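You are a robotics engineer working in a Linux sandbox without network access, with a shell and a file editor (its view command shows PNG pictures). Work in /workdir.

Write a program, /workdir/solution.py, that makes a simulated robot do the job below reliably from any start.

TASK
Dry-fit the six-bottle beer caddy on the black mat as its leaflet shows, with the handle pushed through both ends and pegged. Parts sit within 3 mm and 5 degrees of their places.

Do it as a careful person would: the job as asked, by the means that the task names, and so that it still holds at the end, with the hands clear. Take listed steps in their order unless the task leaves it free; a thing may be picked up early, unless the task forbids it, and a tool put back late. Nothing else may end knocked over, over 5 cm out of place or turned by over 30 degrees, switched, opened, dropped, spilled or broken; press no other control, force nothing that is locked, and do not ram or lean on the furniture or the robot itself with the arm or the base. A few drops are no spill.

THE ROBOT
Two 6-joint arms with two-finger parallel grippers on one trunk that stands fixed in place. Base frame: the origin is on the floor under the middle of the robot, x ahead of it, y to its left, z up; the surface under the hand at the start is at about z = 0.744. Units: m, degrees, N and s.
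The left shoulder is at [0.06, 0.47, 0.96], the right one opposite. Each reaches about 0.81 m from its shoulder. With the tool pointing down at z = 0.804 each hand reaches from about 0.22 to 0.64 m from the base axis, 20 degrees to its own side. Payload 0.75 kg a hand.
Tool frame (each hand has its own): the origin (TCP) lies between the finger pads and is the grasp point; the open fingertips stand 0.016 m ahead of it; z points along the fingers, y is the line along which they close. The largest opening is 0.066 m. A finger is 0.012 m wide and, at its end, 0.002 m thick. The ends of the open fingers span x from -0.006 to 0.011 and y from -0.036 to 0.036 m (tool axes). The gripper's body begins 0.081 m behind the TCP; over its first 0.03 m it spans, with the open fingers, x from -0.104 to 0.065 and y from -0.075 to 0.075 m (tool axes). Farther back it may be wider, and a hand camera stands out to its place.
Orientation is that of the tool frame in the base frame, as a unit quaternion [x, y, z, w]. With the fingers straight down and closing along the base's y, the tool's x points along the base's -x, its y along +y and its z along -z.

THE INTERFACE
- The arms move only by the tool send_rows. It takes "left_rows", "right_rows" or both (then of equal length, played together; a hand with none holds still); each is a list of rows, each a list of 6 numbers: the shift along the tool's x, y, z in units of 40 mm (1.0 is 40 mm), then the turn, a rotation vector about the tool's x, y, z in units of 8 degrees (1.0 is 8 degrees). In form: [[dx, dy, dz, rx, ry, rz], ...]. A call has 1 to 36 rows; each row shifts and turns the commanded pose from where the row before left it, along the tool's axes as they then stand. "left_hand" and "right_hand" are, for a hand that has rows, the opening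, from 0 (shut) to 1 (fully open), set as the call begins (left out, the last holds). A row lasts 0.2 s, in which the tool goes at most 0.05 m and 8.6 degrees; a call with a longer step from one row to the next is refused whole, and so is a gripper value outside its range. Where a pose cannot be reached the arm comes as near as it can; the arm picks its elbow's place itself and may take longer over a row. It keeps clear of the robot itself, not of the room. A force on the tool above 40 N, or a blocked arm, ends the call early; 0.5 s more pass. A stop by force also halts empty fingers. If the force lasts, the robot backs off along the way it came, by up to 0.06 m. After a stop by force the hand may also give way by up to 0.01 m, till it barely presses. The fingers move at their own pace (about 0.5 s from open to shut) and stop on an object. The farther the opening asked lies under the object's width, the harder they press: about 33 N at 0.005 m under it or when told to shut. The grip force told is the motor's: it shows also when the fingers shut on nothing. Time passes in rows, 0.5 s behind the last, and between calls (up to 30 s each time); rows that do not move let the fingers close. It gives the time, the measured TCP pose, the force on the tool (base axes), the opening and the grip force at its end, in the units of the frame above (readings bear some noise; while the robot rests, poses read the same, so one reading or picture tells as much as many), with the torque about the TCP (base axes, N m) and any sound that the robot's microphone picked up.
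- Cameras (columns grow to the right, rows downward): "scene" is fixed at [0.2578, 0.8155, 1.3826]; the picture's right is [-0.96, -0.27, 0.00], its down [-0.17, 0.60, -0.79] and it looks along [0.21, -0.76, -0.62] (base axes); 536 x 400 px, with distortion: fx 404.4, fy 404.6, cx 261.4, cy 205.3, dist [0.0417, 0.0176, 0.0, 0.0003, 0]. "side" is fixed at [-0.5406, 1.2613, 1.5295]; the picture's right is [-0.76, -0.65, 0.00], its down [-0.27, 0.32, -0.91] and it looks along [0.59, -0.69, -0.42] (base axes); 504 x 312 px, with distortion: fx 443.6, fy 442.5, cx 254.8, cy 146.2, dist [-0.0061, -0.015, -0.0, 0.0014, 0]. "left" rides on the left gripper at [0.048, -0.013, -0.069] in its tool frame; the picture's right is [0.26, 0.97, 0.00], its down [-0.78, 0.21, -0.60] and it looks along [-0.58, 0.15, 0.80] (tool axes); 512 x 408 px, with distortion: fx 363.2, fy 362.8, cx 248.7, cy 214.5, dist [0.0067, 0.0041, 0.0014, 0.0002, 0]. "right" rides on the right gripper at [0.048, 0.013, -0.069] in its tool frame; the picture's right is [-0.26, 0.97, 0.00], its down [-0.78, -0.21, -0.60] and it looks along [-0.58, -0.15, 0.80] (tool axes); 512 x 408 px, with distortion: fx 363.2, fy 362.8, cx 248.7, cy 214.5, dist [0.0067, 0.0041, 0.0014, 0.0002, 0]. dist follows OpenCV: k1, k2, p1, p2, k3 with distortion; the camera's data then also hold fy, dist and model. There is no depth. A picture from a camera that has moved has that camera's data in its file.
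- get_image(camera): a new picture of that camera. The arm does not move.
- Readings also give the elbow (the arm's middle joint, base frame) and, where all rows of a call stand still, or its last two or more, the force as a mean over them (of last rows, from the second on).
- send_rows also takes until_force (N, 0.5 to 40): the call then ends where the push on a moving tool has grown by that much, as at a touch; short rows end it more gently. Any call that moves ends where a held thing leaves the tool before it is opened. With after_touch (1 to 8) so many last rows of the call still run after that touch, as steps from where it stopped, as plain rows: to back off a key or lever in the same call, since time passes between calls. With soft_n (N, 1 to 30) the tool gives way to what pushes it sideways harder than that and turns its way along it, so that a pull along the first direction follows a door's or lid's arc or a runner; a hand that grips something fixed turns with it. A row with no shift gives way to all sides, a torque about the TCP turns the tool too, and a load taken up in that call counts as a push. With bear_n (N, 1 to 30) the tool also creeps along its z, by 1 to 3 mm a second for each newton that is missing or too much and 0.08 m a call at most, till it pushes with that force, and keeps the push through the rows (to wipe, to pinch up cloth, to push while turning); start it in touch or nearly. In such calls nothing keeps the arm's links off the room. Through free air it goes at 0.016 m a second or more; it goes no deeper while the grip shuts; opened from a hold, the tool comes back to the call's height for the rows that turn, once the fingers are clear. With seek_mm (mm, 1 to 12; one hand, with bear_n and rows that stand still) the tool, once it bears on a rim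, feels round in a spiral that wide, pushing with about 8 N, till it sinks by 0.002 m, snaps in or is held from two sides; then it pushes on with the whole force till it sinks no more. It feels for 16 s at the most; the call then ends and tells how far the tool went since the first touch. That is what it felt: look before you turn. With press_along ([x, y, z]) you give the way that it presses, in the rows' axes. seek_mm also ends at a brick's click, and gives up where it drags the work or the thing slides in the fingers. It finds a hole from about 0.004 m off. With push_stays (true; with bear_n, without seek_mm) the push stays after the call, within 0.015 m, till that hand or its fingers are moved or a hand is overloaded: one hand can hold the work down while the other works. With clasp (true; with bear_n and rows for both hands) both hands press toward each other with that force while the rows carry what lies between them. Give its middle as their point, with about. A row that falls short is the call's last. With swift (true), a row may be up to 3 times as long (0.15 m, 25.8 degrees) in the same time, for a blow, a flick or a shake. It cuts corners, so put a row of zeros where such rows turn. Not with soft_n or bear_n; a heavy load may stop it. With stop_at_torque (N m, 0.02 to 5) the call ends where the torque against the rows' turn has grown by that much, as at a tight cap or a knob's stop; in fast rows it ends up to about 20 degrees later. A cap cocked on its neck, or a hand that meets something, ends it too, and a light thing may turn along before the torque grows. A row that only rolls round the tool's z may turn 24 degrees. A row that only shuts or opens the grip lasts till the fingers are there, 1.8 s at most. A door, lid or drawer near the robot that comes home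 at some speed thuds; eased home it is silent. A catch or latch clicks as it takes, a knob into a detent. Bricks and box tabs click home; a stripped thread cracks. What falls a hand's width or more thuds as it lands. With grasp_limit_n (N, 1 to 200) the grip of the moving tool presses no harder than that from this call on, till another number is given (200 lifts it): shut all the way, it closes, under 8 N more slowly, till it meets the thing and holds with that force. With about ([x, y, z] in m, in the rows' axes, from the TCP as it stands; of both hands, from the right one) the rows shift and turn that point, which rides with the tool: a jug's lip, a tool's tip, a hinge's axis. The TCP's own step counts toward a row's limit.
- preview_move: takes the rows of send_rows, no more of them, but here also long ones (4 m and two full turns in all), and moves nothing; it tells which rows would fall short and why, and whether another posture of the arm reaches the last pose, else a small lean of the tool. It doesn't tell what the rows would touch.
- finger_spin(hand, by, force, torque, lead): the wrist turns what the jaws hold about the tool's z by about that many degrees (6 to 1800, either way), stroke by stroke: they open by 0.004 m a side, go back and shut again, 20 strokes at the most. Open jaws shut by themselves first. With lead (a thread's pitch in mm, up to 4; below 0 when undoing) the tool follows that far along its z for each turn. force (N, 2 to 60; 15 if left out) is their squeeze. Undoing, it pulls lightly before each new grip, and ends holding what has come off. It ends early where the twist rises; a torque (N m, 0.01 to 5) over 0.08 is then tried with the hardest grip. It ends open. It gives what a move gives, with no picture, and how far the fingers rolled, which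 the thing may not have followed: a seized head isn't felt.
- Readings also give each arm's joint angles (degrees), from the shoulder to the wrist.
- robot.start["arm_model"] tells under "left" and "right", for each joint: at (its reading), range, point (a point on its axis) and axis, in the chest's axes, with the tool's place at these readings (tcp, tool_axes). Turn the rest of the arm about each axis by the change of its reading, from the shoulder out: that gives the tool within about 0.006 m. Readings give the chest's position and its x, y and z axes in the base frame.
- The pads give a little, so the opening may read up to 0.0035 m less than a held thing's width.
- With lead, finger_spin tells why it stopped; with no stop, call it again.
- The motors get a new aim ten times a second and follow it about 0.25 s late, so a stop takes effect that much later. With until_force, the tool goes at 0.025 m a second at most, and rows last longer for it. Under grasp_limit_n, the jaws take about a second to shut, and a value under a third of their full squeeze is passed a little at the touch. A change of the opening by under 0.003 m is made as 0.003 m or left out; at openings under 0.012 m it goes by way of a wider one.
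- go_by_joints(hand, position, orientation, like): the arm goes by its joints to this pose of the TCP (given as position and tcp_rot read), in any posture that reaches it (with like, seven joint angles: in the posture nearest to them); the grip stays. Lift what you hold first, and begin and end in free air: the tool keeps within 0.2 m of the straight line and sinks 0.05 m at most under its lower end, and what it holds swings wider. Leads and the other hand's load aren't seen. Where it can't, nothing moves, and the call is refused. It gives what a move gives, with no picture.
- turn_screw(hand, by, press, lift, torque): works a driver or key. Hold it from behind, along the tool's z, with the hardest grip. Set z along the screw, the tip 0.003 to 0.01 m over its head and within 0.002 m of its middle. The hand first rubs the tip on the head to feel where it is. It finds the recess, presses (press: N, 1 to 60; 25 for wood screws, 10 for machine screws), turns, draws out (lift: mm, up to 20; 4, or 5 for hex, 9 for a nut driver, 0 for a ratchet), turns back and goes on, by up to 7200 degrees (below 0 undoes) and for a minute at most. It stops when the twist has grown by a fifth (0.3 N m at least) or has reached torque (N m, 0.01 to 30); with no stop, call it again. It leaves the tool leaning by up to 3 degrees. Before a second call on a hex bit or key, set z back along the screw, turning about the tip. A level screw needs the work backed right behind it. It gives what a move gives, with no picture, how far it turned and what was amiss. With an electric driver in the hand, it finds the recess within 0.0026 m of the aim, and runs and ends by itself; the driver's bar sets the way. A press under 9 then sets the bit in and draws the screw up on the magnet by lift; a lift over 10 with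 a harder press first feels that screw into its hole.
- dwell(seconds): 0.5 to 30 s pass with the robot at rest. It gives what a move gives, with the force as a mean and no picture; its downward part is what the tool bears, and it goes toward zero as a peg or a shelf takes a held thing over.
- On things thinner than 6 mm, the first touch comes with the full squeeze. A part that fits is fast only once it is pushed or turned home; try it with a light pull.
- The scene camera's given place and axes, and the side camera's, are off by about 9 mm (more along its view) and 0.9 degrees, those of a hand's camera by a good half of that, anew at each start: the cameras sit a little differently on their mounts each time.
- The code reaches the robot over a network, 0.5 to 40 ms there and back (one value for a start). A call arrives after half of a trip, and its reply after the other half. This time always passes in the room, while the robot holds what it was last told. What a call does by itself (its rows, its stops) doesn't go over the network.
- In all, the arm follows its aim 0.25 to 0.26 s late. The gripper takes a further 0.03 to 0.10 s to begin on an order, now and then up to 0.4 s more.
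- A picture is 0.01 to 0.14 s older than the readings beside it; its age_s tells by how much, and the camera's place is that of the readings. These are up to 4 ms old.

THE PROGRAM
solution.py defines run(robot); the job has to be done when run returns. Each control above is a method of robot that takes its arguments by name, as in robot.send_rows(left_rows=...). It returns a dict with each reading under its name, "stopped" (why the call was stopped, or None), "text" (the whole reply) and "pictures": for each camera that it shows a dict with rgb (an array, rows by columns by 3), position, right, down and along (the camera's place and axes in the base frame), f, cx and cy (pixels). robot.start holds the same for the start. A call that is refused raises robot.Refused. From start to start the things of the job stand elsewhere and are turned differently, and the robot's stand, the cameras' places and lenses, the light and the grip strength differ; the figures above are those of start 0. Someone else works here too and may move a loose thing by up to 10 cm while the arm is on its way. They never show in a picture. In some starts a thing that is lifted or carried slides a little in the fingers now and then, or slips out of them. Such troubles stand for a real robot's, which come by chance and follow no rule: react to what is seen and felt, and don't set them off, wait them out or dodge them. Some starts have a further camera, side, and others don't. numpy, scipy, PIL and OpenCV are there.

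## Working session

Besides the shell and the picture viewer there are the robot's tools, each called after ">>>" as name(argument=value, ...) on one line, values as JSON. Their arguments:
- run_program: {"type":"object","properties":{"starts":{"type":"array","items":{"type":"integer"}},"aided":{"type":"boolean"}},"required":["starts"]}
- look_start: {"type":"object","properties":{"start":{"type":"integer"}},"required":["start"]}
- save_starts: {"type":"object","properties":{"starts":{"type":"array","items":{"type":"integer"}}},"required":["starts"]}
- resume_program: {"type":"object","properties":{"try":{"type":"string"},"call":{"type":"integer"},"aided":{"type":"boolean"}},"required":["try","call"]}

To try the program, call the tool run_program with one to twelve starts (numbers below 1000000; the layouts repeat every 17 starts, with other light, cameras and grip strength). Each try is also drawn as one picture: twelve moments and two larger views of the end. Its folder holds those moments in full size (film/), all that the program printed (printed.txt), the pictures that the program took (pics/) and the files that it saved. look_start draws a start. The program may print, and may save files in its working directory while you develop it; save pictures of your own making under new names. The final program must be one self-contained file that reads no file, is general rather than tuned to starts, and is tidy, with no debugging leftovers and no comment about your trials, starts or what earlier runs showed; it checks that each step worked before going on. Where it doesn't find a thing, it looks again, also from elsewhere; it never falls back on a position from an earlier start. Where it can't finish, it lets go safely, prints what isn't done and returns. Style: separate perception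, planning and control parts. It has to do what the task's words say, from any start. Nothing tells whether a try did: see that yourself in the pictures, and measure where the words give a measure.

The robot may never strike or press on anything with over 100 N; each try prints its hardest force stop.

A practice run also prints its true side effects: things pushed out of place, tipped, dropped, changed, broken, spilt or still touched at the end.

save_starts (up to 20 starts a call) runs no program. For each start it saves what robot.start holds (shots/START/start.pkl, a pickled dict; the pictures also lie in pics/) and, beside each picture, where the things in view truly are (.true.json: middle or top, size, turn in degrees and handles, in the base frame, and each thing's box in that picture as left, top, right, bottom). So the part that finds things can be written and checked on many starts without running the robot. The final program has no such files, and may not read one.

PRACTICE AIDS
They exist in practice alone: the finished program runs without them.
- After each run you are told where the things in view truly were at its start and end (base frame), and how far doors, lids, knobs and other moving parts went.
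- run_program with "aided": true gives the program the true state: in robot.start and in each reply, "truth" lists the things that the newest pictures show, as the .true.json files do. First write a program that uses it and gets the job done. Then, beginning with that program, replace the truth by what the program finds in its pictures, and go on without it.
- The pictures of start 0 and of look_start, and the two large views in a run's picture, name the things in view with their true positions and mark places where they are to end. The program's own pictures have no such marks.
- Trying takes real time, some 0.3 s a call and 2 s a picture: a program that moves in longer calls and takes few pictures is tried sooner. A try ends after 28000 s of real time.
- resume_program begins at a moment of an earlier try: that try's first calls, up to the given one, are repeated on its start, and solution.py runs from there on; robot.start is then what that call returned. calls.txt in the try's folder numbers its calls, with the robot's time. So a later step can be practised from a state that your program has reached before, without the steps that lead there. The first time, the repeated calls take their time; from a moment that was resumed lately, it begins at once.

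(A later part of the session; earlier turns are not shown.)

```bash
cd /workdir && cat src/m_work.py
```

```text
# ---------------------------------------------------------------- control: taking, handing over and fitting a part

class Handling:
    """Brings one part into one place."""

    SLIDE = spread((0.7, 0.2, 0.7), (0.4, 1.2, 0.4))  # how a part may shift between the pads when it is pushed

    def __init__(self, crew, part, place=None, fittings=()):
        self.crew, self.world, self.part, self.place = crew, crew.world, part, place
        self.planner = Planner(crew.world, part, fittings)

    @property
    def pads(self):
        return self.part.parent.pose @ frame(place=PAD)

    def look(self, hand):
        return self.crew.look(hand.name, self.part)

    def way_off(self, hand, grip, width):
        """A straight way of the fingers off the part, as tool poses in its axes, and how wide they can open on it."""
        pose, others = self.part.pose, [Space.arm_of(self.world.other(hand), margin=0)]
        lines, _ = self.planner.exits(self.planner.space(hand, width, others), (pose @ grip)[None], grip[None], Planner.GRACE)
        tools = np.array([pose @ grip, *lines[0]])
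        widths = width + np.array([0, 6, 12, 20]) * MM
        room = np.array([(self.planner.space(hand, each, others).clearance(hand.linkage.joints(tools), 8 * MM).min(),
                          hand.linkage.hand(each + SPARE).at(tools).clearance(self.part.boxes, 3 * MM).min()) for each in widths])
        return inv(pose) @ lines[0], widths[np.all(room >= room[0] - 0.5 * MM, 1)][-1] + SPARE

    def approach(self, hold):
        """Brings the open hand before the part and looks. Gives the way in, or None if the part is not where that led."""
        part, hand = self.part, hold.hand
        line, opening = self.way_off(hand, hold.grip, hold.width)
        aim = part.pose @ hold.grip
        q = hand.linkage.joints(part.pose @ line[-1])
        wide = self.crew.space(hand, FULL_OPEN, []).clearance(q) > 15 * MM
        self.crew.go(hand, q, FULL_OPEN if wide else opening, np.array([aim, part.pose @ line[1]]))
        part.trust = np.minimum(part.trust, 0.5)
        self.look(hand)
        if part.trust[0] < 0.5 or part.sureness < 0:
            raise Trouble(f"the {part.kind.name} is not where it was")
        space = self.planner.space(hand, hold.width)
        free = space.reach(part.pose @ np.array([hold.grip, *line]), MM)[1] > -2 * Planner.GRACE
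        return (line, opening) if free and norm(gap(aim, part.pose @ hold.grip) / spread(20, 15)) < 1 else None

    def take(self, hold):
        """Shuts a hand on the part, wherever that rests or is held. Tells whether the plan still held."""
        part, hand, drive = self.part, hold.hand, self.crew.drives[hold.hand]
        way = self.approach(hold)
        if way is None:
            return False
        line, opening = way
        tools = part.pose @ line
        try:
            drive.glide(tools[-2::-1], 12 * MM, opening)
            at = part.pose @ hold.grip @ frame(place=PAD)
            if Question(self.world, part, (hand, at, spread(1.0, 1.5))).doubt() > 1:
                self.look(hand)
            drive.glide([part.pose @ hold.grip], 5 * MM)
            drive.settle(part.pose @ hold.grip, at, spread((1.5, 1, 1), 1.5), 2)
            drive.grip(0)
            if not max(hold.width - 4.5 * MM, EMPTY) < hand.opening < hold.width + 2.5 * MM:
                raise Trouble(f"the fingers missed the {part.kind.name}")
        except Trouble:
            part.trust[:] = 0
            drive.grip(opening)
            drive.glide(tools[1:], 12 * MM)
            raise
        part.attach(hand)
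        part.disturb(spread((0.5, 4, 0.5), (3, 0.7, 3)), self.pads)
        misses = gap(np.eye(4), inv(self.pads) @ hand.pose @ inv(hold.grip) @ inv(part.pose) @ self.pads)
        part.constrain(hand, self.pads, misses, spread((np.inf, 0.4, np.inf), (1, np.inf, 1)))
        return True

    def pick(self, hold):
        if self.take(hold):
            self.crew.drives[hold.hand].glide(hold.way[-2::-1] @ inv(hold.way[-1]) @ hold.hand.pose, 10 * MM)
            self.part.disturb(self.SLIDE, self.pads)

    def carry(self, pose, further=()):
        hand = self.part.parent
        self.crew.go(hand, hand.linkage.joints(pose @ inv(self.part.value)), further=[each @ inv(self.part.value) for each in further])

    def leave(self, hand, width):
        """Opens the fingers and draws them off the part."""
        drive, (line, opening) = self.crew.drives[hand], self.way_off(hand, inv(self.part.pose) @ hand.pose, width)
        drive.grip(opening)
        if hand.opening < opening - 2 * MM:  # the fingers are wedged in a gap
            drive.grip(hand.opening - 3.2 * MM)
        drive.glide(self.part.pose @ line[:3], 12 * MM)

    def hand_over(self, giver, taker):
        self.carry(taker.pose, [taker.pose])
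        if self.take(taker):
            self.leave(giver.hand, giver.width)
            self.part.disturb(self.SLIDE, self.pads)

    def put_down(self):
        hand, pose = self.part.parent, self.planner.resting_place()
        self.carry(moved(pose, 0.06 * EZ))
        self.move([moved(pose, -2 * MM * EZ)], 5 * MM, free=False)
        self.part.attach(self.world.bench)
        self.part.trust[:] = 0
        self.leave(hand, hand.opening)

    def move(self, poses, pace, free=True):
        self.crew.drives[self.part.parent].glide(np.array(poses) @ inv(self.part.value), pace, free=free)

    def question(self, fitting, stage):
        support, point = fitting.mates[stage.mate]
        at, ignored = fitting.seat(stage.mate) @ frame(place=point), np.full(3, np.inf)
        return Question(self.world, self.part, (support, at, np.r_[stage.tolerance[:3], ignored]),
                        (self.world.floor, at, np.r_[ignored, stage.tolerance[3:]]))

    def watch(self, fitting, stage, used):
        """Brings the idle hand's camera to where it will see the start of a stage best, out of the part's way."""
        hand, grip = self.part.parent, inv(self.part.value)
        room = self.crew.sweep(hand, np.array([hand.pose, *fitting.outline() @ grip]))
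        with supposing(self.world, hand, hand.linkage.joints(fitting.seat(stage.mate) @ stage.path[0] @ grip)):
            q = self.crew.post(self.world.other(hand), self.question(fitting, stage), room, used)
        self.crew.stand(self.world.other(hand), q)

    def sight(self, fitting, stage):
        """Looks, if need be from several sides, until the part and the caddy are both plainly seen."""
        part, watcher, used = self.part, self.world.other(self.part.parent), []
        part.trust[:] = 0
        for _ in range(4):
            self.watch(fitting, stage, used)
            sighting = self.look(watcher)
            if min(sighting.evidence[part].support[0], sighting.total(self.world.family(self.world.floor)).support[0]) > 0.3:
                for eye in (watcher, part.parent):
                    if part.sureness < 1:
                        self.look(eye)
                if part.sureness >= 1:
                    return
            used.append(sighting.camera.pose[:3, 3])
            part.disturb(self.SLIDE * 3, self.pads)
        raise Trouble(f"the {part.kind.name} or the caddy is not seen where it should be")

    def line_up(self, fitting, stage):
        """Brings the part to the start of a stage, as exactly as that needs."""
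        hand, watcher = self.part.parent, self.world.other(self.part.parent)
        self.sight(fitting, stage)
        if not np.isfinite(self.planner.present_cost([fitting], np.eye(4)[None], 3 * Planner.GRACE)[0]):
            raise Trouble(f"the {self.part.kind.name} has shifted too far in the fingers")
        self.move([fitting.seat(stage.mate) @ stage.path[0]], 8 * MM)
        for eye in (watcher, hand):
            if self.question(fitting, stage).doubt() > 1:
                self.look(eye)
        if self.part.sureness < 1 or self.question(fitting, stage).doubt() > 1.7:
            with suppress(NoWay):
                self.watch(fitting, stage, [self.world.cameras[watcher.name].pose[:3, 3]])
            self.look(watcher)
        at = self.question(fitting, stage).terms[0][1]
        self.crew.drives[hand].settle(fitting.seat(stage.mate) @ stage.path[0] @ inv(self.part.value), at, stage.tolerance * 1.2)

    def remainder(self, fitting, stage):
        """Looks how far the part has stayed short of the end of a stage, and how far it has gone astray."""
        self.part.disturb(self.SLIDE, self.pads)
        self.jostle()
        sighting = self.look(self.world.other(self.part.parent))
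        if sighting.total(self.world.family(self.world.floor)).support[0] < 0.15:
            raise Trouble("the caddy has been pushed out of place")
        points = np.array([point for _, point in fitting.mates])
        misses = points - local(fitting.seat(stage.mate), apply(self.part.pose @ inv(stage.path[-1]), points))
        return np.max(misses @ stage.way), norm(np.cross(misses, stage.way)).max()

    def stroke(self, fitting, stage):
        """Moves the part along a stage's path, and presses on where the joint guides it. Tells whether it got there."""
        guided, drive = stage.tolerance is None, self.crew.drives[self.part.parent]
        self.move(fitting.seat(stage.mate) @ np.array(stage.path[1:]), 6 * MM if guided else 2 * MM, free=False)
        short, astray = self.remainder(fitting, stage)
        for limit in np.array([14, 9, 5] * guided) * MM:
            if stage.slack < abs(short) < limit and astray < max(stage.slack, 4 * MM):
                push = fitting.seat(stage.mate)[:3, :3] @ stage.way * np.clip(short, -5 * MM, 5 * MM)
                drive.send([moved(drive.aim, push * share) for share in (0.5, 1, 1)])
                short, astray = self.remainder(fitting, stage)
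        return short < max(stage.slack, 2 * MM) and astray < max(1.5 * stage.slack, 6 * MM)

    def jostle(self):
        """Allows for what a touch may have done to the caddy."""
        self.world.floor.disturb(spread((0.3, 0.3, 0), (0, 0, 0.15)))
        for part in self.world.fitted():
            if part is not self.world.floor:
                part.disturb(spread((1.5 if part.kind is HANDLE else 0.1, 0.1, 0.1), (0.7 if part.kind is PANEL else 0.3, 0.05, 0.05)))

    def tip_up(self, hand, seat, width):
        """Leads a leaning part upright between the loosened fingers, until it stays so."""
        part, drive, beyond = self.part, self.crew.drives[hand], 0.0
        point = local(part.pose, apply(hand.pose, PAD)) * [1, 0, 1]
        for _ in range(6):
            lean = local(seat, apply(part.pose, point))[1]
            if abs(lean) < 3 * MM:
                return
            beyond -= np.sign(lean) * 2 * MM
            drive.grip(width + 7 * MM)
            drive.glide([moved(hand.pose, apply(seat, point + beyond * EY) - apply(hand.pose, PAD))], 3 * MM)
            drive.grip(width + 22 * MM)
            part.reset(seat, spread(0.5, (7, 0.3, 0.4)))
            self.look(self.world.other(hand))

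    def drag(self, hand, target):
        """Takes the floor by one end and brings that end to where it is in the target pose."""
        floor, drive = self.part, self.crew.drives[hand]
        holds = self.planner.holds(hand, self.planner.options(hand, floor.pose[None]))
        if not holds:
            return
        hold = min(holds.values(), key=lambda each: each.cost)
        end = apply(hold.grip, PAD)
        if norm((apply(floor.pose, end) - apply(target, end))[:2]) < 1.5 * MM:
            return
        if not self.take(hold):
            return
        along = np.sign(end[0]) * (apply(target, end) - apply(floor.pose, end * [-1.05, 1, 1]))
        turn = about(apply(floor.pose, end), rz(np.arctan2(along[1], along[0]) - heading(floor.pose)))
        height, tool = floor.pose[2, 3], moved(turn @ hand.pose, (apply(target, end) - apply(floor.pose, end)) * [1, 1, 0])
        drive.glide([moved(hand.pose, 5 * MM * EZ), moved(tool, 5 * MM * EZ)], 2 * MM, free=False)
        for _ in range(3):
            miss = (tool[:3, 3] - hand.pose[:3, 3]) * [1, 1, 0]
            if norm(miss) > 0.8 * MM:
                drive.send([moved(drive.aim, miss * share) for share in (0.5, 1, 1)])
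        drive.glide([tool], 2 * MM, free=False)
        floor.attach(self.world.bench)
        floor.reset(frame(rz(heading(floor.pose)), (*floor.pose[:2, 3], height)), spread((2, 2, 0.3), (0.1, 0.1, 1)))
        self.leave(hand, hold.width)
        self.crew.stand(hand, self.crew.post(hand, Question(self.world, floor, (self.world.mat, floor.pose, spread(1, 0.3)))))
        self.look(hand)

    def attempt(self, fitting, numbers, wiggle):
        """Lines the part up for some stages and goes through them, or else back to their start."""
        self.line_up(fitting, fitting.stages(wiggle)[numbers[0]])
        stages = [fitting.stages(wiggle)[number] for number in numbers]
        for done, stage in enumerate(stages):
            if not self.stroke(fitting, stage):
                self.move([fitting.seat(each.mate) @ each.path[0] for each in stages[done::-1]], 6 * MM, free=False)
                self.jostle()
                return False
        return True

    def insert(self, fitting):
        stages = fitting.stages(0)
        starts = [number for number, stage in enumerate(stages) if stage.tolerance is not None]
        for numbers in map(range, starts, starts[1:] + [len(stages)]):
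            if not any(self.attempt(fitting, numbers, wiggle) for wiggle in (2, 2.5, 3, 3.5)):
                raise Trouble(f"the {self.part.kind.name} does not go in")

    def back_out(self, fitting):
        self.move(fitting.way_to(self.part.pose)[0][-2::-1], 6 * MM, free=False)
        self.jostle()

    def fit(self, hold):
        part, fitting, hand = self.part, hold.fitting, hold.hand
        part.relabel(inv(hold.twin))
        outline = fitting.outline()
        self.carry(outline[0], outline[1::2])
        try:
            self.insert(fitting)
        except Trouble:
            if not part.lost:
                self.back_out(fitting)
            raise
        part.attach(self.world.floor)
        part.place, part.trust[:] = self.place, 0
        if part.kind is LONG:
            self.tip_up(hand, fitting.seat(), hold.width)
        self.leave(hand, hold.width)
        self.jostle()
        seat = fitting.seat() @ shift(x=local(fitting.seat(), part.pose[:3, 3])[0] * (part.kind is HANDLE))
        for pose in (seat, part.pose):  # it has slid home, or it has stuck
            part.reset(pose, spread((1.5 if part.kind is HANDLE else 0.5, 0.5, 0.5), (1.5, 0.3, 0.4)))
            if not self.look(self.world.other(hand)).evidence[part].against:
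                return
            part.trust[:] = 0
        part.reset(seat, spread((1, 1, 2), 1.5))

    def run(self):
        for _ in range(10):
            holds = self.planner.plan()
            if self.part.parent is not holds[0].hand:
                self.pick(holds[0])
            elif len(holds) > 1:
                self.hand_over(*holds)
            else:
                return self.fit(holds[0])
        raise NoWay(f"no good grip was found on the {self.part.kind.name}")
```

```bash
cd /workdir && cat src/h_fit.py src/n_job.py
```

```text
# ---------------------------------------------------------------- planning: how each part goes in

def offset(point, place, turn=(0, 0, 0)):
    """A turn (degrees) about a point of a part, and then a shift (both mm)."""
    return moved(about(np.array(point) * MM, rot(np.array(turn) * DEG)), np.array(place) * MM)


class Stage:
    """One stroke of a fitting: the part's poses, as offsets from its seat, on the way into one support."""

    def __init__(self, mate, tolerance, path, slack, way=-EZ):
        """tolerance: of the first pose, or None where the joint guides; slack: how short (mm) the stroke may end."""
        self.mate, self.tolerance, self.path, self.slack, self.way = mate, tolerance, path, slack * MM, way


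class Fitting:
    """One manner of putting a part into its place."""

    def __init__(self, world, place, mates, entry, stages, cost=0.0, end=0):
        """mates: (support, point of the joint in the seated part's axes); stages: a function of the wiggle (mm);
        end: the end of the part that the hand should keep away from."""
        self.world, self.place, self.entry, self.stages, self.cost, self.end = world, place, entry, stages, cost, end
        self.mates = [(support, np.array(point) * MM) for support, point in mates]

    def sockets(self):
        """Where the joints are as the supports stand, in the axes of the place."""
        return np.array([local(self.world.floor.pose @ self.place, apply(support.pose @ inv(support.place) @ self.place, point))
                         for support, point in self.mates])

    def span(self):
        return norm(np.diff(self.sockets(), axis=0)[0])

    def seat(self, mate=0):
        """The part's pose when it sits in its supports as these stand."""
        points, sockets = np.array([point for _, point in self.mates]), self.sockets()
        turn = rot(np.cross(unit(points[-1] - points[0]), unit(sockets[-1] - sockets[0])))
        return self.world.floor.pose @ self.place @ frame(turn, sockets[mate] - turn @ points[mate])

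    def outline(self):
        """The part's poses from the entry on, without the wiggles."""
        poses = [self.entry]
        for pose in (pose for stage in self.stages(0) for pose in (stage.path[0], stage.path[-1])):
            count = int(norm(gap(poses[-1], pose) / spread(35, 15)) + 0.9)
            poses += [blend(poses[-1], pose, (k + 1) / count) for k in range(count)]
        return self.seat() @ np.array([*poses[:-1], pose])

    def way_to(self, pose):
        """The outline from the entry to a pose that lies about on it, and how far off that is (1 is just tolerable)."""
        outline = self.outline()
        distances = [norm(gap(each, pose) / spread(30, 25)) for each in outline]
        return np.array([*outline[:max(np.argmin(distances), 1)], pose]), min(distances)


def panel_fittings(world, place):
    tip = (0, 0, -16)

    def stages(wiggle):
        lean = (2.5, 0, 0)
        strokes = [(0, 0, 21), (0, 0, 14.5), (0, wiggle, 13.5), (0, -wiggle, 12.5), (0, 0, 9)]
        path = [offset(tip, stroke, lean) for stroke in strokes]
        return [Stage(0, spread((1, 0.35, 2), (1, 1, 0.3)), path, 4),
                Stage(0, None, [path[-1], offset(tip, (0, 0, 6)), offset(tip, (0, 0, -2))], 4)]

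    return [Fitting(world, place, [(world.floor, tip)], offset(tip, (0, 0, 45)), stages)]


def long_divider_fittings(world, place):
    """It passes between the end panels askew, and may lean toward the robot until it stands in the groove."""
    foot = (0, 0, 0)

    def fitting(lean, skew_):
        def pose(across, up, turn=0):
            dip = 105 * abs(np.sin(turn * DEG)) * np.sin(lean * DEG)
            return offset(foot, (0, across, up + dip), (lean, 0, 0)) @ frame(rz(turn * DEG))

        def stages(wiggle):
            path = [pose(0, 12, skew_ / 5), pose(0, 11), pose(0, 4.5), pose(wiggle, 3.5), pose(-wiggle, 2.5), pose(0, 0)]
            return [Stage(0, spread((0.6, 0.5, 2), (2, 0.4, 0.4)), path, 5)]

        return Fitting(world, place, [(world.floor, foot)], pose(0, 25, skew_), stages, lean / 10)

    return [fitting(lean, skew_) for lean in (0, 8, 14, 19, 24) for skew_ in (42, -42)]


def short_divider_fittings(world, place):
    """First its notch takes the long divider's edge, and lower down it has to find the long divider's notch."""
    top = (0, 0, 70)

    def stages(wiggle):
        first = [(0, 0, 75), (0, 0, 69), (wiggle / 2, 0, 68), (-wiggle / 2, 0, 67), (0, 0, 66), (0, 0, 62)]
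        second = [(0, 0, 39), (0, 0, 33.5), (0, wiggle, 32.5), (0, -wiggle, 31.5), (0, 0, 30.5), (0, 0, 27)]
        first, second = ([offset(top, stroke) for stroke in strokes] for strokes in (first, second))
        return [Stage(0, spread((0.8, 0.8, 2), 0.7), first, 4), Stage(1, spread((1, 0.6, 2), 0.8), second, 4),
                Stage(1, None, [second[-1], offset(top, (0, 0, -1))], 3.5)]

    return [Fitting(world, place, [(world.fitted(LONG)[0], top), (world.floor, top)], offset(top, (0, 0, 100)), stages)]


def panel_mates(world, place, end, height):
    """The joints with both end panels, the one at the given end first."""
    panels = sorted(world.fitted(PANEL), key=lambda panel: -end * panel.place[0, 3])
    return [(panel, (side * MORTISE, 0, height - place[2, 3] / MM)) for panel, side in zip(panels, (end, -end))]


def spanning(end, height, along, first, second, across=0):
    """The offset of a part between the panels whose ends are so much (mm) above the height."""
    return offset((0, 0, 0), (along, across, height + (first + second) / 2), (0, end * (first - second) / (2 * MORTISE) / -DEG, 0))


def slat_fittings(world, place):
    """One shoulder goes in first and leans its panel outward as far as the other needs room. The slat is then drawn back,
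    and its tenons are laid against the posts, which lead them into the slots. Where the hand cannot follow, it slides down."""
    lift, outward = 118 - place[2, 3] / MM, np.sign(place[1, 3])

    def fitting(end, drop):
        def stages(wiggle):
            spare = made.span() / MM - 2 * MORTISE
            ahead, back = 0.5 + wiggle - spare, -1.5 - spare
            strokes = [(min(-5, ahead), -0.3, 5, 14), (min(-5, ahead), -0.3, -10, 6), (ahead, 0, -10, 5), (ahead, 0, -10, -6),
                       (back, wiggle, -11, -8), (back, wiggle, -21, -17), (back, wiggle * 0.8, -26, -21)]
            path = [spanning(end, lift, end * along, first, second, outward * across) for along, across, first, second in strokes]
            seated = shift(x=-end * spare / 2 * MM, z=(drop - 1) * MM)
            lowering = [Stage(0, None, [path[-1], seated], 4)] if drop < lift - 26 else []
            return [Stage(0, spread((0.7, 0.7, 2), (1, 0.5, 0.25)), path, 4), *lowering]

        made = Fitting(world, place, panel_mates(world, place, end, 100), spanning(end, lift, 0, 25, 30), stages, drop / 15, end)
        return made

    return [fitting(end, drop) for end in (1, -1) for drop in (*range(0, int(lift) - 30, 22), lift - 26)]


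def rail_fittings(world, place):
    def fitting(end):
        def stages(wiggle):
            first = [(0, 4, 17), (0, -1.5, 12), (wiggle, -2.5, 11), (-wiggle, -3.5, 10), (0, -7, 6)]
            second = [(0, -7, 5), (0, -8, -1.5), (wiggle, -9, -2.5), (-wiggle, -9, -3.5), (0, -11, -9), (0, -16, -16)]
            return [Stage(mate, spread((0.35, 0.8, 2), (1, 0.5, 0.25)),
                          [spanning(end, 15, end * along, a, b) for along, a, b in strokes], 4)
                    for mate, strokes in enumerate((first, second))]

        return Fitting(world, place, panel_mates(world, place, end, 105), spanning(end, 15, 0, 25, 35), stages, end=end)

    return [fitting(end) for end in (1, -1)]


def spiral(radius):
    """Points (mm) that wind outward in two turns and then return, each with the share of the way."""
    shares = np.linspace(0, 1, 15)
    return [*np.c_[radius * shares * np.cos(4 * np.pi * shares), radius * shares * np.sin(4 * np.pi * shares), shares], (0, 0, 1)]


def handle_fittings(world, place):
    """Its end feels for each hole; for the second, it is swung about the first."""
    def fitting(end):
        def pose(reached, across=0, up=0):
            along = end * (reached - 147.3)
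            if reached < 0:
                return offset((0, 0, 0), (along, across, up + 0.75))
            return offset((-end * MORTISE - along, 0, 0), (along, 0, 0.75), end * np.array([0, -up, across]) / (reached + MORTISE) / DEG)

        def stages(wiggle):
            def through(mate, face, turn):
                path = [pose(face - 5), *[pose(face + 1.5 + 2.5 * share, a, b) for a, b, share in spiral(wiggle)], pose(face + 9)]
                return Stage(mate, spread((2, 0.35, 0.35), (0.6, turn, turn)), path, 4, end * EX)

            def onward(mate, stops, slack):
                return [Stage(mate, None, [pose(a), pose(b)], slack, end * EX) for a, b in zip(stops, stops[1:])]

            return [through(0, -118, 0.6), *onward(0, (-109, -99), 5), *onward(0, (-99, -70, -20, 35, 90), 9),
                    through(1, 106, 0.25), *onward(1, (115, 124), 5), *onward(1, (124, 147.3), 0.9)]

        return Fitting(world, place, panel_mates(world, place, -end, 216.1), pose(-150), stages, end=end)

    return [fitting(end) for end in (1, -1)]


def peg_fittings(world, place):
    """Once its pin is in the bore, the peg draws the handle to where its head clears the panel."""
    tip, panel = (0, 0, -26), min(world.fitted(PANEL), key=lambda each: norm(each.place[:3, 3] - place[:3, 3]))
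    outward = np.sign(place[0, 3])

    def fitting(drop):
        def stages(wiggle):
            strokes = [(0, 0, 30), *[(a, b, 24.5 - 2.5 * share) for a, b, share in spiral(wiggle)], (0, 0, 17)]
            path = [offset(tip, stroke) for stroke in strokes]
            beside = [offset(tip, (outward, 0, up)) for up in (17, 10)]
            return [Stage(0, spread((0.3, 0.3, 2), (1.5, 1.5, 30)), path, 4), Stage(1, None, [path[-1], *beside], 3),
                    Stage(2, None, [beside[-1], shift(z=drop * MM)], 4)]

        mates = [(support, tip) for support in (world.fitted(HANDLE)[0], panel, world.floor)]
        return Fitting(world, place, mates, offset(tip, (0, 0, 55)), stages, drop / 10)

    return [fitting(drop) for drop in (1, 6, 10)]


# The leaflet's steps after the floor: a kind, its fittings, and which of its places are filled, the far ones first.
STEPS = [(PANEL, panel_fittings, (0, 1)), (LONG, long_divider_fittings, (0,)), (SHORT, short_divider_fittings, (0, 1)),
         (PALE, slat_fittings, (0, 1)), (RED, slat_fittings, (0, 1)), (PALE, slat_fittings, (2, 3)),
         (RAIL, rail_fittings, (0, 1)), (HANDLE, handle_fittings, (0,)), (PEG, peg_fittings, (0, 1))]


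# ---------------------------------------------------------------- control: the whole job

def misfit(world, part, place, point=(0, 0, 0)):
    """The step from a place to a part, taken at a point of the part, and the twin of the part that is nearest."""
    errors = inv(world.floor.pose @ place) @ part.pose @ part.kind.twins
    nearest = np.argmin(norm(rotvec(errors)))
    return np.r_[apply(errors[nearest], point) - point, rotvec(errors[nearest])], part.kind.twins[nearest]


def first_look(robot):
    """Finds the bench; if the first pictures do not show it, from higher up."""
    start = robot.start
    for _ in range(4):
        support, world, sightings = first_sight(start)
        if support > 0.42:
            return world, sightings
        rows = [[0, 0, -0.4, 0, 0, 0.5]] * 2 + [[0] * 6]
        start = robot.send_rows(left_rows=rows, right_rows=rows)
        start["pictures"] = {name: robot.get_image(camera=name)["pictures"][name] for name in robot.start["pictures"]}
    raise Trouble("the kit was not found")


class Job:
    """Follows the leaflet, and mends what goes wrong on the way."""

    TRIES = 10
    ASKEW = 3.7 * DEG  # the turn of the floor on the mat that brings the far slots within reach

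    def __init__(self, robot):
        self.world, self.sightings = first_look(robot)
        self.crew = Crew(robot, self.world)

    def persist(self, step, *arguments):
        upset = False
        for _ in range(self.TRIES):
            try:
                if upset:
                    self.recover()
                return step(*arguments)
            except (Trouble, self.crew.robot.Refused, ValueError) as trouble:
                print("Trouble:", trouble)
                upset = not isinstance(trouble, NoWay)
        raise Trouble("too many tries have failed")

    def recover(self):
        """Opens the fingers that hold nothing, and looks at the caddy and at what is held."""
        for hand, drive in self.crew.drives.items():
            if drive.shut and not self.world.held(hand):
                drive.grip(hand.opening + SPARE)
        self.world.floor.disturb(spread((1, 1, 0), (0, 0, 0.5)))
        for hand in self.world.hands.values():
            part = self.world.held(hand)
            if part:
                part.disturb(Handling.SLIDE * 3, hand.pose @ frame(place=PAD))
                self.crew.look(hand.name, part)

    def take_stock(self, parts):
        sightings, self.sightings = self.sightings, []
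        Search(self.crew, sightings).run(parts)

    def survey(self):
        for sighting in self.sightings:
            if sighting.name in HANDS:
                sighting.review()
        self.take_stock(self.world.parts())

    def set_floor(self):
        world = self.world
        side = 1 if world.bench.pose[1, 3] > 0.04 else -1
        for _ in range(4):
            self.take_stock([world.floor])
            if world.floor.lost:
                raise Trouble("the floor was not found")
            target = world.mat.pose @ shift(x=-MM) @ frame(rz(side * self.ASKEW)) @ ON_MAT
            if world.floor.pose[:3, 0] @ target[:3, 0] < 0:
                world.floor.relabel(FLOOR.twins[1])
            ends = np.outer([1, -1], [0.125, 0, 0])
            misses = norm((apply(world.floor.pose, ends) - apply(target, ends))[:, :2])
            if misses.max() < 1.8 * MM:
                return
            for hand, miss in zip(("right", "left"), misses):
                if miss > 1.5 * MM:
                    Handling(self.crew, world.floor).drag(world.hands[hand], target)

    def adopt(self, part, place):
        """Counts a part as fitted if it sits in a place, and otherwise as loose. The joints hold it along and across."""
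        step, twin = misfit(self.world, part, place)
        sits = not part.lost and np.all(np.abs(step) < spread((5, 3.5, 2.8), (10, 10 if part.kind is PEG else 2.5, 10)))
        if part.place is not None and not sits:
            part.trust[:] = 0
        part.attach(self.world.floor if sits else self.world.bench)
        part.place = place if sits else None
        if sits:
            part.relabel(twin)
        return sits

    def choose(self, kind, failed):
        """The part to take next: first one that is in the way, and rather not one that has others on it or has failed."""
        def cost(part):
            others = Boxes.join([TABLE, *[each.boxes for each in self.world.loose() if each is not part and not each.lost]])
            buried = part.shape.boxes.at(moved(part.pose, 25 * MM * EZ)).clearance(others, 0) < 0
            in_the_way = part.boxes.clearance(CADDY.at(self.world.floor.pose), 0) < 0
            return not in_the_way, failed.count(part) + 1.5 * buried

        parts = [part for part in self.world.loose(kind) if not part.lost]
        if not parts:
            raise Trouble(f"no {kind.name} was found")
        return min(parts, key=cost)

    def fill(self, kind, fittings, place, failed):
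        world = self.world
        part = next((part for part in world.parts(kind) if isinstance(part.parent, Hand) or part.place is place), None)
        if part is None:
            self.take_stock([part for part in world.loose() if not (part.lost and part.sought and part.kind is not kind)])
            if any(self.adopt(part, place) for part in world.loose(kind)):
                return
            part = self.choose(kind, failed)
        if part.place is None:
            handling = Handling(self.crew, part, place, fittings(world, place))
            try:
                handling.run()
            except NoWay:
                failed.append(part)
                if failed.count(part) % 3 == 0 and isinstance(part.parent, Hand):
                    handling.put_down()
                raise
        Search(self.crew).check(part)
        if not self.adopt(part, place):
            raise Trouble(f"the {kind.name} does not sit in its place")

    def inspect(self):
        """Looks at the caddy from both ends."""
        for hand in self.world.idle():
            panel = min(self.world.fitted(PANEL), key=lambda each: norm(each.pose[:3, 3] - hand.linkage.shoulder))
            self.crew.inspect(panel)

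    def let_go(self):
        for hand in self.world.hands.values():
            if self.world.held(hand):
                Handling(self.crew, self.world.held(hand)).put_down()
        for hand in self.world.hands.values():
            self.crew.rest(hand)

    def steps(self):
        return [(self.survey,), (self.set_floor,),
                *[(self.fill, kind, fittings, kind.places[k], []) for kind, fittings, numbers in STEPS for k in numbers],
                (self.inspect,)]

    def report(self):
        faults = [f"one {part.kind.name} is not fitted" for part in self.world.parts() if part.place is None]
        for part in self.world.fitted():
            distance, angle = norm(misfit(self.world, part, part.place, part.shape.middle)[0].reshape(2, 3))
            if distance > 3 * MM or angle > 5 * DEG + np.pi / len(part.kind.twins) * (part.kind is PEG):
                faults.append(f"one {part.kind.name} sits {distance / MM:.1f} mm and {angle / DEG:.1f} degrees off")
        print("Not done: " + "; ".join(faults) if faults else "The caddy is assembled.")

    def run(self):
        try:
            for step in self.steps():
                self.persist(*step)
        except Trouble as trouble:
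            print("Giving up:", trouble)
        with suppress(Trouble):
            self.persist(self.let_go)
        self.report()


def run(robot):
    try:
        job = Job(robot)
    except Trouble as trouble:
        print("Nothing is done:", trouble)
    else:
        job.run()
```

```bash
cd /workdir && cat src/d_belief.py src/bc_kit.py
```

```text
# ---------------------------------------------------------------- perception: what is believed, and how surely

def spread(place, turn):
    """Standard deviations of a small step from those of its shift (mm) and turn (degrees)."""
    return np.r_[np.broadcast_to(place, 3) * MM, np.broadcast_to(turn, 3) * DEG]


class Belief:
    """One Kalman filter over the errors of everything that is estimated."""

    def __init__(self):
        self.cov = np.zeros((0, 0))
        self.members = []

    def add(self, member, deviations):
        first = len(self.cov)
        self.cov = np.pad(self.cov, (0, len(deviations)))
        slot = slice(first, len(self.cov))
        self.cov[slot, slot] = np.diag(np.square(deviations))
        self.members.append(member)
        return slot

    def correct(self, step):
        for member in self.members:
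            member.correct(step[member.slot])

    def save(self):
        return self.cov.copy(), [member.value.copy() for member in self.members]

    def restore(self, saved):
        self.cov = saved[0].copy()
        for member, value in zip(self.members, saved[1]):
            member.value = value.copy()

    def gain(self, rows, weights):
        """The columns that the rows touch, and the matrix that turns their weighted sum into a correction."""
        used = np.flatnonzero(np.any(rows != 0, 0))
        info = (rows[:, used].T * weights) @ rows[:, used]
        return used, info, self.cov[:, used] @ np.linalg.inv(np.eye(len(used)) + info @ self.cov[np.ix_(used, used)])

    def narrowed(self, rows, weights):
        """The covariance after measurements with these rows and weights."""
        used, info, gain = self.gain(rows, weights)
        cov = self.cov - gain @ info @ self.cov[used]
        return (cov + cov.T) / 2

    def measure(self, rows, misses, deviations):
        weights = 1 / np.square(deviations)
        used, _, gain = self.gain(rows, weights)
        self.correct(gain @ (rows[:, used].T @ (weights * misses)))
        self.cov = self.narrowed(rows, weights)


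class Lens:
    """The errors of a camera's focal length (as a share) and of its centre (pixels)."""

    def __init__(self, belief):
        self.value = np.zeros(3)
        self.slot = belief.add(self, [0.008, 2.0, 2.0])

    def correct(self, step):
        self.value = self.value + step


class Frame:
    """Something rigid. Its value is its pose in its parent's axes."""

    def __init__(self, belief, parent, value, deviations):
        self.belief, self.parent, self.value = belief, parent, value
        self.slot = belief.add(self, deviations)

    def correct(self, step):
        self.value = self.value @ twist(step)

    @property
    def pose(self):
        return self.value if self.parent is None else self.parent.pose @ self.value

    def motion(self):
        """How each error moves this frame: rows of shift and turn about the base's origin."""
        out = np.zeros((6, len(self.belief.cov))) if self.parent is None else self.parent.motion()
        out[:, self.slot] = adjoint(self.pose)
        return out

    def against(self, other, at):
        """How each error moves this frame against another, in the axes of the pose 'at'."""
        return adjoint(inv(at)) @ (self.motion() - other.motion())

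    def doubt(self, other, at=None):
        """Standard deviations of this frame's place and turn against another."""
        rows = self.against(other, self.pose if at is None else at)
        return np.sqrt(np.abs(np.sum(rows @ self.belief.cov * rows, 1)))

    def attach(self, parent):
        """From now on this frame moves with another parent."""
        change = np.eye(len(self.belief.cov))
        change[self.slot] = self.against(parent, self.pose)
        self.belief.cov = change @ self.belief.cov @ change.T
        self.parent, self.value = parent, inv(parent.pose) @ self.pose

    def relabel(self, turn):
        """Gives the frame other axes."""
        change = np.eye(len(self.belief.cov))
        change[self.slot, self.slot] = adjoint(inv(turn))
        self.belief.cov, self.value = change @ self.belief.cov @ change.T, self.value @ turn

    def disturb(self, deviations, at=None):
        """Adds doubt, given in the axes of the pose 'at'."""
        carry = np.eye(6) if at is None else adjoint(inv(self.pose) @ at)
        self.belief.cov[self.slot, self.slot] += carry * np.square(deviations) @ carry.T

    def reset(self, pose, deviations):
        """Forgets what was known: the frame is at about this pose."""
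        self.value = inv(self.parent.pose) @ pose
        self.belief.cov[self.slot] = self.belief.cov[:, self.slot] = 0
        self.disturb(deviations)

    def constrain(self, other, at, misses, deviations):
        """Takes in that this frame has to move by the misses against another, where the deviation is finite."""
        known = np.isfinite(deviations)
        self.belief.measure(self.against(other, at)[known], np.asarray(misses)[known], deviations[known])


class Body(Frame):
    """A solid in the scene. A part also has a kind."""

    def __init__(self, belief, parent, value, deviations, shape, kind=None):
        super().__init__(belief, parent, value, deviations)
        self.shape, self.kind = shape, kind
        self.lost = self.sought = False
        self.trust = np.zeros(2)  # how far pictures have lately borne out its pose, and its place along its length; 1 is enough
        self.place = None  # where it belongs, in the floor's axes, once it is fitted

    @property
    def root(self):
        """The frame with which this one stands or moves."""
        if self.kind is FLOOR or isinstance(self.parent, Hand):
            return self
        return self.parent

    @property
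    def boxes(self):
        return self.shape.boxes.at(self.pose)

    @property
    def may_slide(self):
        return self.place is None and self.shape.radius > 0.1

    @property
    def sureness(self):
        return self.trust.min() if self.may_slide else self.trust[0]

    def play(self):
        """How a part may have shifted unseen, and the pose in whose axes that is told."""
        if isinstance(self.parent, Hand):
            return spread((6, 1, 6), (2, 6, 2)), self.parent.pose @ frame(place=PAD)
        if self.place is not None and self.kind is not FLOOR:
            return spread((1.5, 1, 3), (2.5, 1, 0.7)), self.pose
        along = 8 if self.kind is FLOOR else max(200 * self.shape.radius, 8)
        return spread((along, 8, 0.5), (0.3, 0.3, 4)), frame(rz(heading(self.pose)), self.pose[:3, 3])


class Hand(Frame):
    """A tool frame. Its value is a wobble on top of the joints' readings, offsets and give under load."""

    WOBBLE, PLAY = spread(0.7, 0.12), np.array([0.12, 0.15, 0.15, 0.25, 0.25, 0.25]) * DEG

    class Joints:
        def __init__(self, belief, linkage):
            self.belief, self.linkage, self.value = belief, linkage, np.zeros(18)
            self.slot = belief.add(self, np.r_[np.array([0.8, 1.0, 1.2, 2, 2, 2]) * DEG, Hand.PLAY,
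                                               np.array([0, 0.1, 0.15, 0.5, 0.5, 0.5]) * DEG])
            self.read = np.zeros(6)

        def correct(self, step):
            self.value = self.value + step

        def mix(self, read):
            return np.hstack([np.eye(6), np.eye(6), np.diag(self.linkage.loads(read))])

        def true(self, read):
            return read + self.mix(read) @ self.value

        def state(self):
            key = (self.read.tobytes(), self.value.tobytes())
            if getattr(self, "key", None) != key:
                q = self.true(self.read)
                self.key, self.known = key, (q, self.linkage.tool(q), self.linkage.screws(q) @ self.mix(self.read))
            return self.known

        @property
        def pose(self):
            return self.state()[1]

        def motion(self):
            out = np.zeros((6, len(self.belief.cov)))
            out[:, self.slot] = self.state()[2]
            return out

    def __init__(self, belief, name):
        self.name, self.linkage = name, Linkage(name)
        super().__init__(belief, Hand.Joints(belief, self.linkage), np.eye(4), self.WOBBLE)
        self.opening = FULL_OPEN

    @property
    def q(self):
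        """The joint angles that the arm truly has."""
        return self.parent.state()[0]

    def reading_for(self, q):
        """What the joints read when the tool is truly where the angles q put it."""
        q = self.linkage.joints(self.linkage.tool(q) @ inv(self.value))
        return q - (self.parent.true(q) - q)

    def follow(self, reply):
        """Takes in a reading; the tool's pose tells the joint angles more finely than they are given."""
        read = np.delete(reply[self.name + "_joint angles"], 2) * DEG
        tool = self.linkage.tool(read)
        told = frame(Rotation.from_quat(reply[self.name + "_tcp_rot"]).as_matrix(), reply[self.name + "_position"])
        rows = np.vstack([adjoint(inv(tool)) @ self.linkage.screws(read) / spread(0.06, 0.035)[:, None], np.eye(6) / (0.03 * DEG)])
        read = read + np.linalg.lstsq(rows, np.r_[gap(tool, told) / spread(0.06, 0.035), np.zeros(6)], rcond=None)[0]
        self.opening = max(reply[self.name + "_gripper_width"], 0)
        self.move(read)

    def move(self, read):
        """The farther the arm moves, the less its old wobble tells."""
        kept = np.exp(-max(norm(read - self.parent.read) - 0.15 * DEG, 0) / 0.6)
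        self.parent.read = read
        play = np.arange(6, 12) + self.parent.slot.start
        index, cov = np.r_[play, self.slot], self.belief.cov
        cov[index] *= kept
        cov[:, index] *= kept
        cov[index, index] += (1 - kept ** 2) * np.r_[self.PLAY, self.WOBBLE] ** 2
        self.parent.value[6:12] *= kept
        self.value = blend(np.eye(4), self.value, kept)

    def boxes(self):
        return Boxes.join([self.linkage.hand(self.opening).at(self.pose), self.linkage.links(self.q)])

    def fingers(self):
        return [(shape, self.pose @ shift(y=side * self.opening / 2)) for side, shape in FINGERS.items()]


class Camera(Frame):
    def __init__(self, belief, parent, value):
        super().__init__(belief, parent, value, spread((6, 6, 10), 0.7) if parent is None else spread((3, 3, 8), 0.55))
        self.lens = Lens(belief)


class World:
    """The robot, the bench and the parts, as far as they are known."""

    def __init__(self, start):
        self.belief = Belief()
        self.hands = {name: Hand(self.belief, name) for name in HANDS}
        self.follow(start)
        self.cameras, self.pictures = {}, {name: Picture(data) for name, data in start["pictures"].items()}
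        for name, picture in self.pictures.items():
            hand = self.hands.get(name)
            self.cameras[name] = Camera(self.belief, hand, inv(hand.pose) @ picture.told if hand else picture.told)
        self.bench, self.bodies, self.searching = None, [], False

    def follow(self, reply):
        for hand in self.hands.values():
            hand.follow(reply)

    def furnish(self, bench):
        """Expects the racks, and the parts in them, on a bench at about this pose."""
        self.bench = Frame(self.belief, None, bench, spread((10, 10, 3), (0.15, 0.15, 1)))
        self.mat = Body(self.belief, self.bench, np.eye(4), spread((5, 5, 0.2), (0.02, 0.02, 2)), MAT)
        self.bodies = [Body(self.belief, self.bench, np.eye(4), spread((1, 1, 0.3), 0.05), shape) for shape in RACKS]
        self.bodies.append(self.mat)
        for kind, pose, play in RACKED:
            part = Body(self.belief, self.bench, pose, spread(0.3, 0.2), kind.shape, kind)
            part.disturb(spread((*play[:2], 0), (0, 0, play[2])))
            self.bodies.append(part)
        for _ in PEG.places:
            self.bodies.append(Body(self.belief, self.bench, np.eye(4), spread(1, 1), PEG.shape, PEG))
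            self.bodies[-1].lost = True
        self.floor = self.parts(FLOOR)[0]
        self.floor.place = np.eye(4)

    def parts(self, kind=None):
        return [body for body in self.bodies if body.kind and kind in (None, body.kind)]

    def fitted(self, kind=None):
        return [part for part in self.parts(kind) if part.place is not None]

    def loose(self, kind=None):
        return [part for part in self.parts(kind) if part.place is None and part.parent is self.bench]

    def lose(self, part):
        part.attach(self.bench)
        part.lost, part.place, part.trust[:] = True, np.eye(4) if part is self.floor else None, 0

    def present(self):
        return [body for body in self.bodies if not body.lost]

    def family(self, body):
        return [each for each in self.present() if body in (each, each.parent)]

    def held(self, hand):
        return next((body for body in self.bodies if body.parent is hand), None)

    def other(self, hand):
        return next(each for each in self.hands.values() if each is not hand)

    def idle(self):
        return [hand for hand in self.hands.values() if not self.held(hand)]

    def overlap(self, body):
        """How deep a body would stick in the other parts."""
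        others = [part.boxes for part in self.present() if part.kind and body not in (part, part.parent) and part is not body.parent]
        return -float(body.boxes.clearance(Boxes.join(others), 0))

    def slack(self, body):
        """How much room a body is given beyond its outline."""
        return 4 * MM if body.kind is PEG and body.parent is self.bench else 0.0


# ---------------------------------------------------------------- the kit and its bench

QUARTER = rz(90 * DEG)
TURNS_Z = [np.eye(4), frame(rz(np.pi))]
TURNS_XZ = TURNS_Z + [frame(rx(np.pi)), frame(ry(np.pi))]
MORTISE, CROSSING, SLOT, POST, BORE = 112, 35.85, 76.1, 84.5, 127.2  # mm from the floor's middle


class Kind:
    """One sort of part: its solid, the turns that leave it unchanged, and its places in the floor's axes."""

    def __init__(self, name, shape, twins, places, red=False):
        self.name, self.shape, self.twins, self.places, self.red = name, shape, np.array(twins), places, red
        volumes = np.prod(2 * shape.boxes.halves, 1)
        self.weight, self.centre = 9.81 * 560 * volumes.sum(), volumes @ shape.boxes.poses[:, :3, 3] / volumes.sum()


def placed(turn, x, y, z):
    return frame(turn, np.array([x, y, z]) * MM)


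def floor_kind():
    inner, outer = MORTISE - 6.4, MORTISE + 6.4
    mortises = [oblong(s * inner, s * outer, -40.5, 40.5) for s in (1, -1)]
    with_groove = mirrored([(inner, -3.4), (inner, -40.5), (outer, -40.5), (outer, 40.5), (inner, 40.5), (inner, 3.4)])
    outline = oblong(-132, 132, -95, 95)
    shape = Shape([Prism("xyz", outline, -18, -6, mortises), Prism("xyz", outline, -6, 0, [with_groove])],
                  boxes=Boxes.spanning((-inner, inner, -40.5, 40.5, -18, 0), (-132, 132, 40.5, 95, -18, 0), (-132, 132, -95, -40.5, -18, 0),
                                       (outer, 132, -40.5, 40.5, -18, 0), (-132, -outer, -40.5, 40.5, -18, 0)))
    return Kind("floor", shape, TURNS_Z, [])


def panel_kind():
    half = [(38, -16), (40, -14), (40, 0), (95, 0), (95, 90), (89.4, 90), (89.4, 103), (87.4, 105), (81.6, 105),
            (79.6, 103), (79.6, 12), (72.6, 12), (72.6, 88.5), (71.1, 90), (63.7, 90), (63.7, 106), (27.8, 206.8),
            (27.3, 222.5), (21.2, 235), (8, 240)]
    side = Boxes.join([Boxes.spanning((79.6, 89.4, -6, 6, 90, 105)),
                       Boxes.spanning((-30, 0, -6, 6, 0, 107)).at(placed(ry(-np.arctan2(35.9, 100.8)), 63.7, 0, 106))])
    boxes = Boxes.join([Boxes.spanning((-40, 40, -6, 6, -16, 0), (-95, 95, -6, 6, 0, 90), (-63.7, 63.7, -6, 6, 90, 106),
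                                       (-27.8, 27.8, -6, 6, 106, 240)), *[side.at(turn) for turn in TURNS_Z]])
    shape = Shape([Prism("xzy", mirrored(half), -6, 6, [oblong(-9.7, 9.7, 207.1, 226.6)])], boxes=boxes)
    return Kind("end panel", shape, TURNS_Z, [placed(QUARTER, s * MORTISE, 0, 0) for s in (1, -1)])


def long_divider_kind():
    outer, inner = CROSSING + 3.45, CROSSING - 3.45
    half = [(102, 0), (105, 3), (105, 76), (outer + 2, 76), (outer, 74), (outer, 41), (inner, 41), (inner, 74),
            (inner - 2, 76)]
    return Kind("long divider", Shape([Prism("xzy", mirrored(half), -3, 3)]), TURNS_Z, [placed(np.eye(3), 0, 0, -6)])


def short_divider_kind():
    half = [(3.5, 35.5), (3.5, 2), (5.5, 0), (67.5, 0), (67.5, 70)]
    return Kind("short divider", Shape([Prism("xzy", mirrored(half), -3, 3)]), TURNS_Z,
                [placed(QUARTER, s * CROSSING, 0, 0) for s in (1, -1)])


def slat_kind(name, heights, red):
    shape = Shape([Prism("xyz", mirrored([(105.2, -6), (105.2, -2.9), (124, -2.9), (124, 2.9), (105.2, 2.9), (105.2, 6)]), -13, 13)],
                  boxes=Boxes.spanning((-105.2, 105.2, -6, 6, -13, 13), (-124, 124, -2.9, 2.9, -13, 13)))
    return Kind(name, shape, TURNS_XZ, [placed(np.eye(3), 0, s * SLOT, z) for z in heights for s in (1, -1)], red)


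def rail_kind():
    holes = [oblong(s * MORTISE - 6.7, s * MORTISE + 6.7, -5.6, 5.6) for s in (1, -1)]
    return Kind("top rail", Shape([Prism("xyz", oblong(-130, 130, -16, 16), -5.5, 5.5, holes)]), TURNS_XZ,
                [placed(np.eye(3), 0, s * POST, 95.5) for s in (1, -1)])


def handle_kind():
    section = mirrored([(8.3, -9), (9, -8.3), (9, 8.3), (8.3, 9)])
    rims = [ring_mark(s * BORE, 0, z, 4.5) for s in (1, -1) for z in (9, -9)]
    return Kind("handle", Shape([Prism("yzx", section, -147.3, 147.3)], rims, rounded=True), TURNS_XZ,
                [placed(np.eye(3), 0, 0, 216.1)])


def peg_kind():
    shape = Shape([Prism("xyz", circle(0, 0, 7.5), 0, 25), Prism("xyz", circle(0, 0, 4), -26, 0)])
    return Kind("peg", shape, [frame(rz(k * 15 * DEG)) for k in range(24)],
                [placed(np.eye(3), s * BORE, 0, 225.1) for s in (1, -1)], red=True)


FLOOR, PANEL, LONG, SHORT = floor_kind(), panel_kind(), long_divider_kind(), short_divider_kind()
PALE, RED = slat_kind("pale slat", (25, 77), False), slat_kind("red slat", (51,), True)
RAIL, HANDLE, PEG = rail_kind(), handle_kind(), peg_kind()
PEEPHOLE = Boxes.spanning((-10, 10, -0.1, 0.1, 207, 227))  # what shows through a panel's hole is too dark to be told
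CADDY = Boxes.spanning((-135, 135, -100, 100, 0, 250))  # the room that it takes above its floor

# The bench's axes: the origin on the table under the mat's middle, x away from the robot, y to the left.
TABLE_HEIGHT = 0.74
MAT = Shape([block(-108.5, 108.5, -154.5, 154.5, 0, 2)])
ON_MAT = placed(QUARTER.T, 0, 0, 20)
NOTCHES = 187.2 + 42.1 * np.arange(6)


def racks():
    """The plates and racks that are screwed to the bench."""
    walls = np.r_[171, np.c_[NOTCHES - 6.6, NOTCHES + 6.6].ravel(), 413]
    comb = [(171, 4), *[(y, z) for a, b in walls.reshape(-1, 2) for y, z in ((a, 10), (a, 19.5), (b, 19.5), (b, 10))][1:-1],
            (413, 4)]
    spans = [(-223.5, -203.4), (-63.2, -43.2)]
    teeth = Boxes.spanning(*[(*span, a, b, 4, 19.5) for span in spans for a, b in walls.reshape(-1, 2)])
    slats = [block(-266.5, 68, 165, 416, 0, 4), block(20.3, 56.3, 190.1, 295.3, 4, 32.2)]
    rails = [block(-273, -119, -140, 140, 0, 4), *[block(-271, -122, s * 75, s * 85, 4, 12) for s in (1, -1)]]
    boards = [block(-266.5, 68, -416, -165, 0, 4),
              *[block(-101, 9, a, b, 4, 21.6) for a, b in ((-201.3, -183), (-261.3, -208.7), (-323, -268.7), (-386.8, -336.6), (-413, -400.2))],
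              *[block(-217 + t * 3.7, -217 + t * 15.3, -290.5 + s * 59.5, -290.5 + s * 80, 4, 28) for s in (1, -1) for t in (1, -1)]]
    holes = [ring_mark(38.3, y, 32.2, 4.9) for y in (215.1, 270.2)]
    return [Shape(slats + [Prism("yzx", comb, *span) for span in spans], holes, boxes=Boxes.join([teeth, Shape(slats).boxes])),
            Shape(rails), Shape(boards)]


RACKS = racks()
# Each part in its rack, with its play there along and across (mm) and in turn (degrees).
RACKED = [(FLOOR, ON_MAT, (6, 6, 2.5)), *[(PANEL, placed(np.eye(3), -47, y, 22), (2, 0.7, 0.3)) for y in (-330.3, -393.8)],
          (LONG, placed(QUARTER, -217, -290.7, 8), (5, 0.5, 0.3)),
          *[(SHORT, placed(np.eye(3), -47, y, 6), (4, 0.7, 0.3)) for y in (-205.3, -265.3)],
          *[(RED if k < 2 else PALE, placed(np.eye(3), -133, y, 23), (7, 0.6, 0.3)) for k, y in enumerate(NOTCHES)],
          *[(RAIL, placed(QUARTER, x, 0, 17.5), (6, 5, 2.5)) for x in (-140, -202)],
          (HANDLE, placed(QUARTER, -260, -10, 21), (15, 6, 2.5))]
# The table, the wall, the leaflet and the neighbours' things, none of which may be touched.
TABLE = Boxes.spanning((-310, 500, -1500, 1500, -60, 0))
TABLE_TOP = Shape([block(-307, 330, -1500, 439, -40, 0), block(-400, 330, 444.3, 1500, -40, 0)], boxes=TABLE)
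STRAYS = Boxes.spanning((-310, 330, -432, 600, 0, 65))  # where a part may lie while it is not known where
SURROUNDINGS = Boxes.join([
    Boxes.spanning((330, 500, -1500, 1500, 0, 1200), (-310, 330, -1100, -432, 0, 45), (-310, 330, 600, 1500, 0, 140),
                   (130, 330, -1100, -470, 0, 260)),
    Boxes.spanning((0, 120, -50, 400, 0, 295)).at(placed(ry(28 * DEG), 128, 0, 0))])
```

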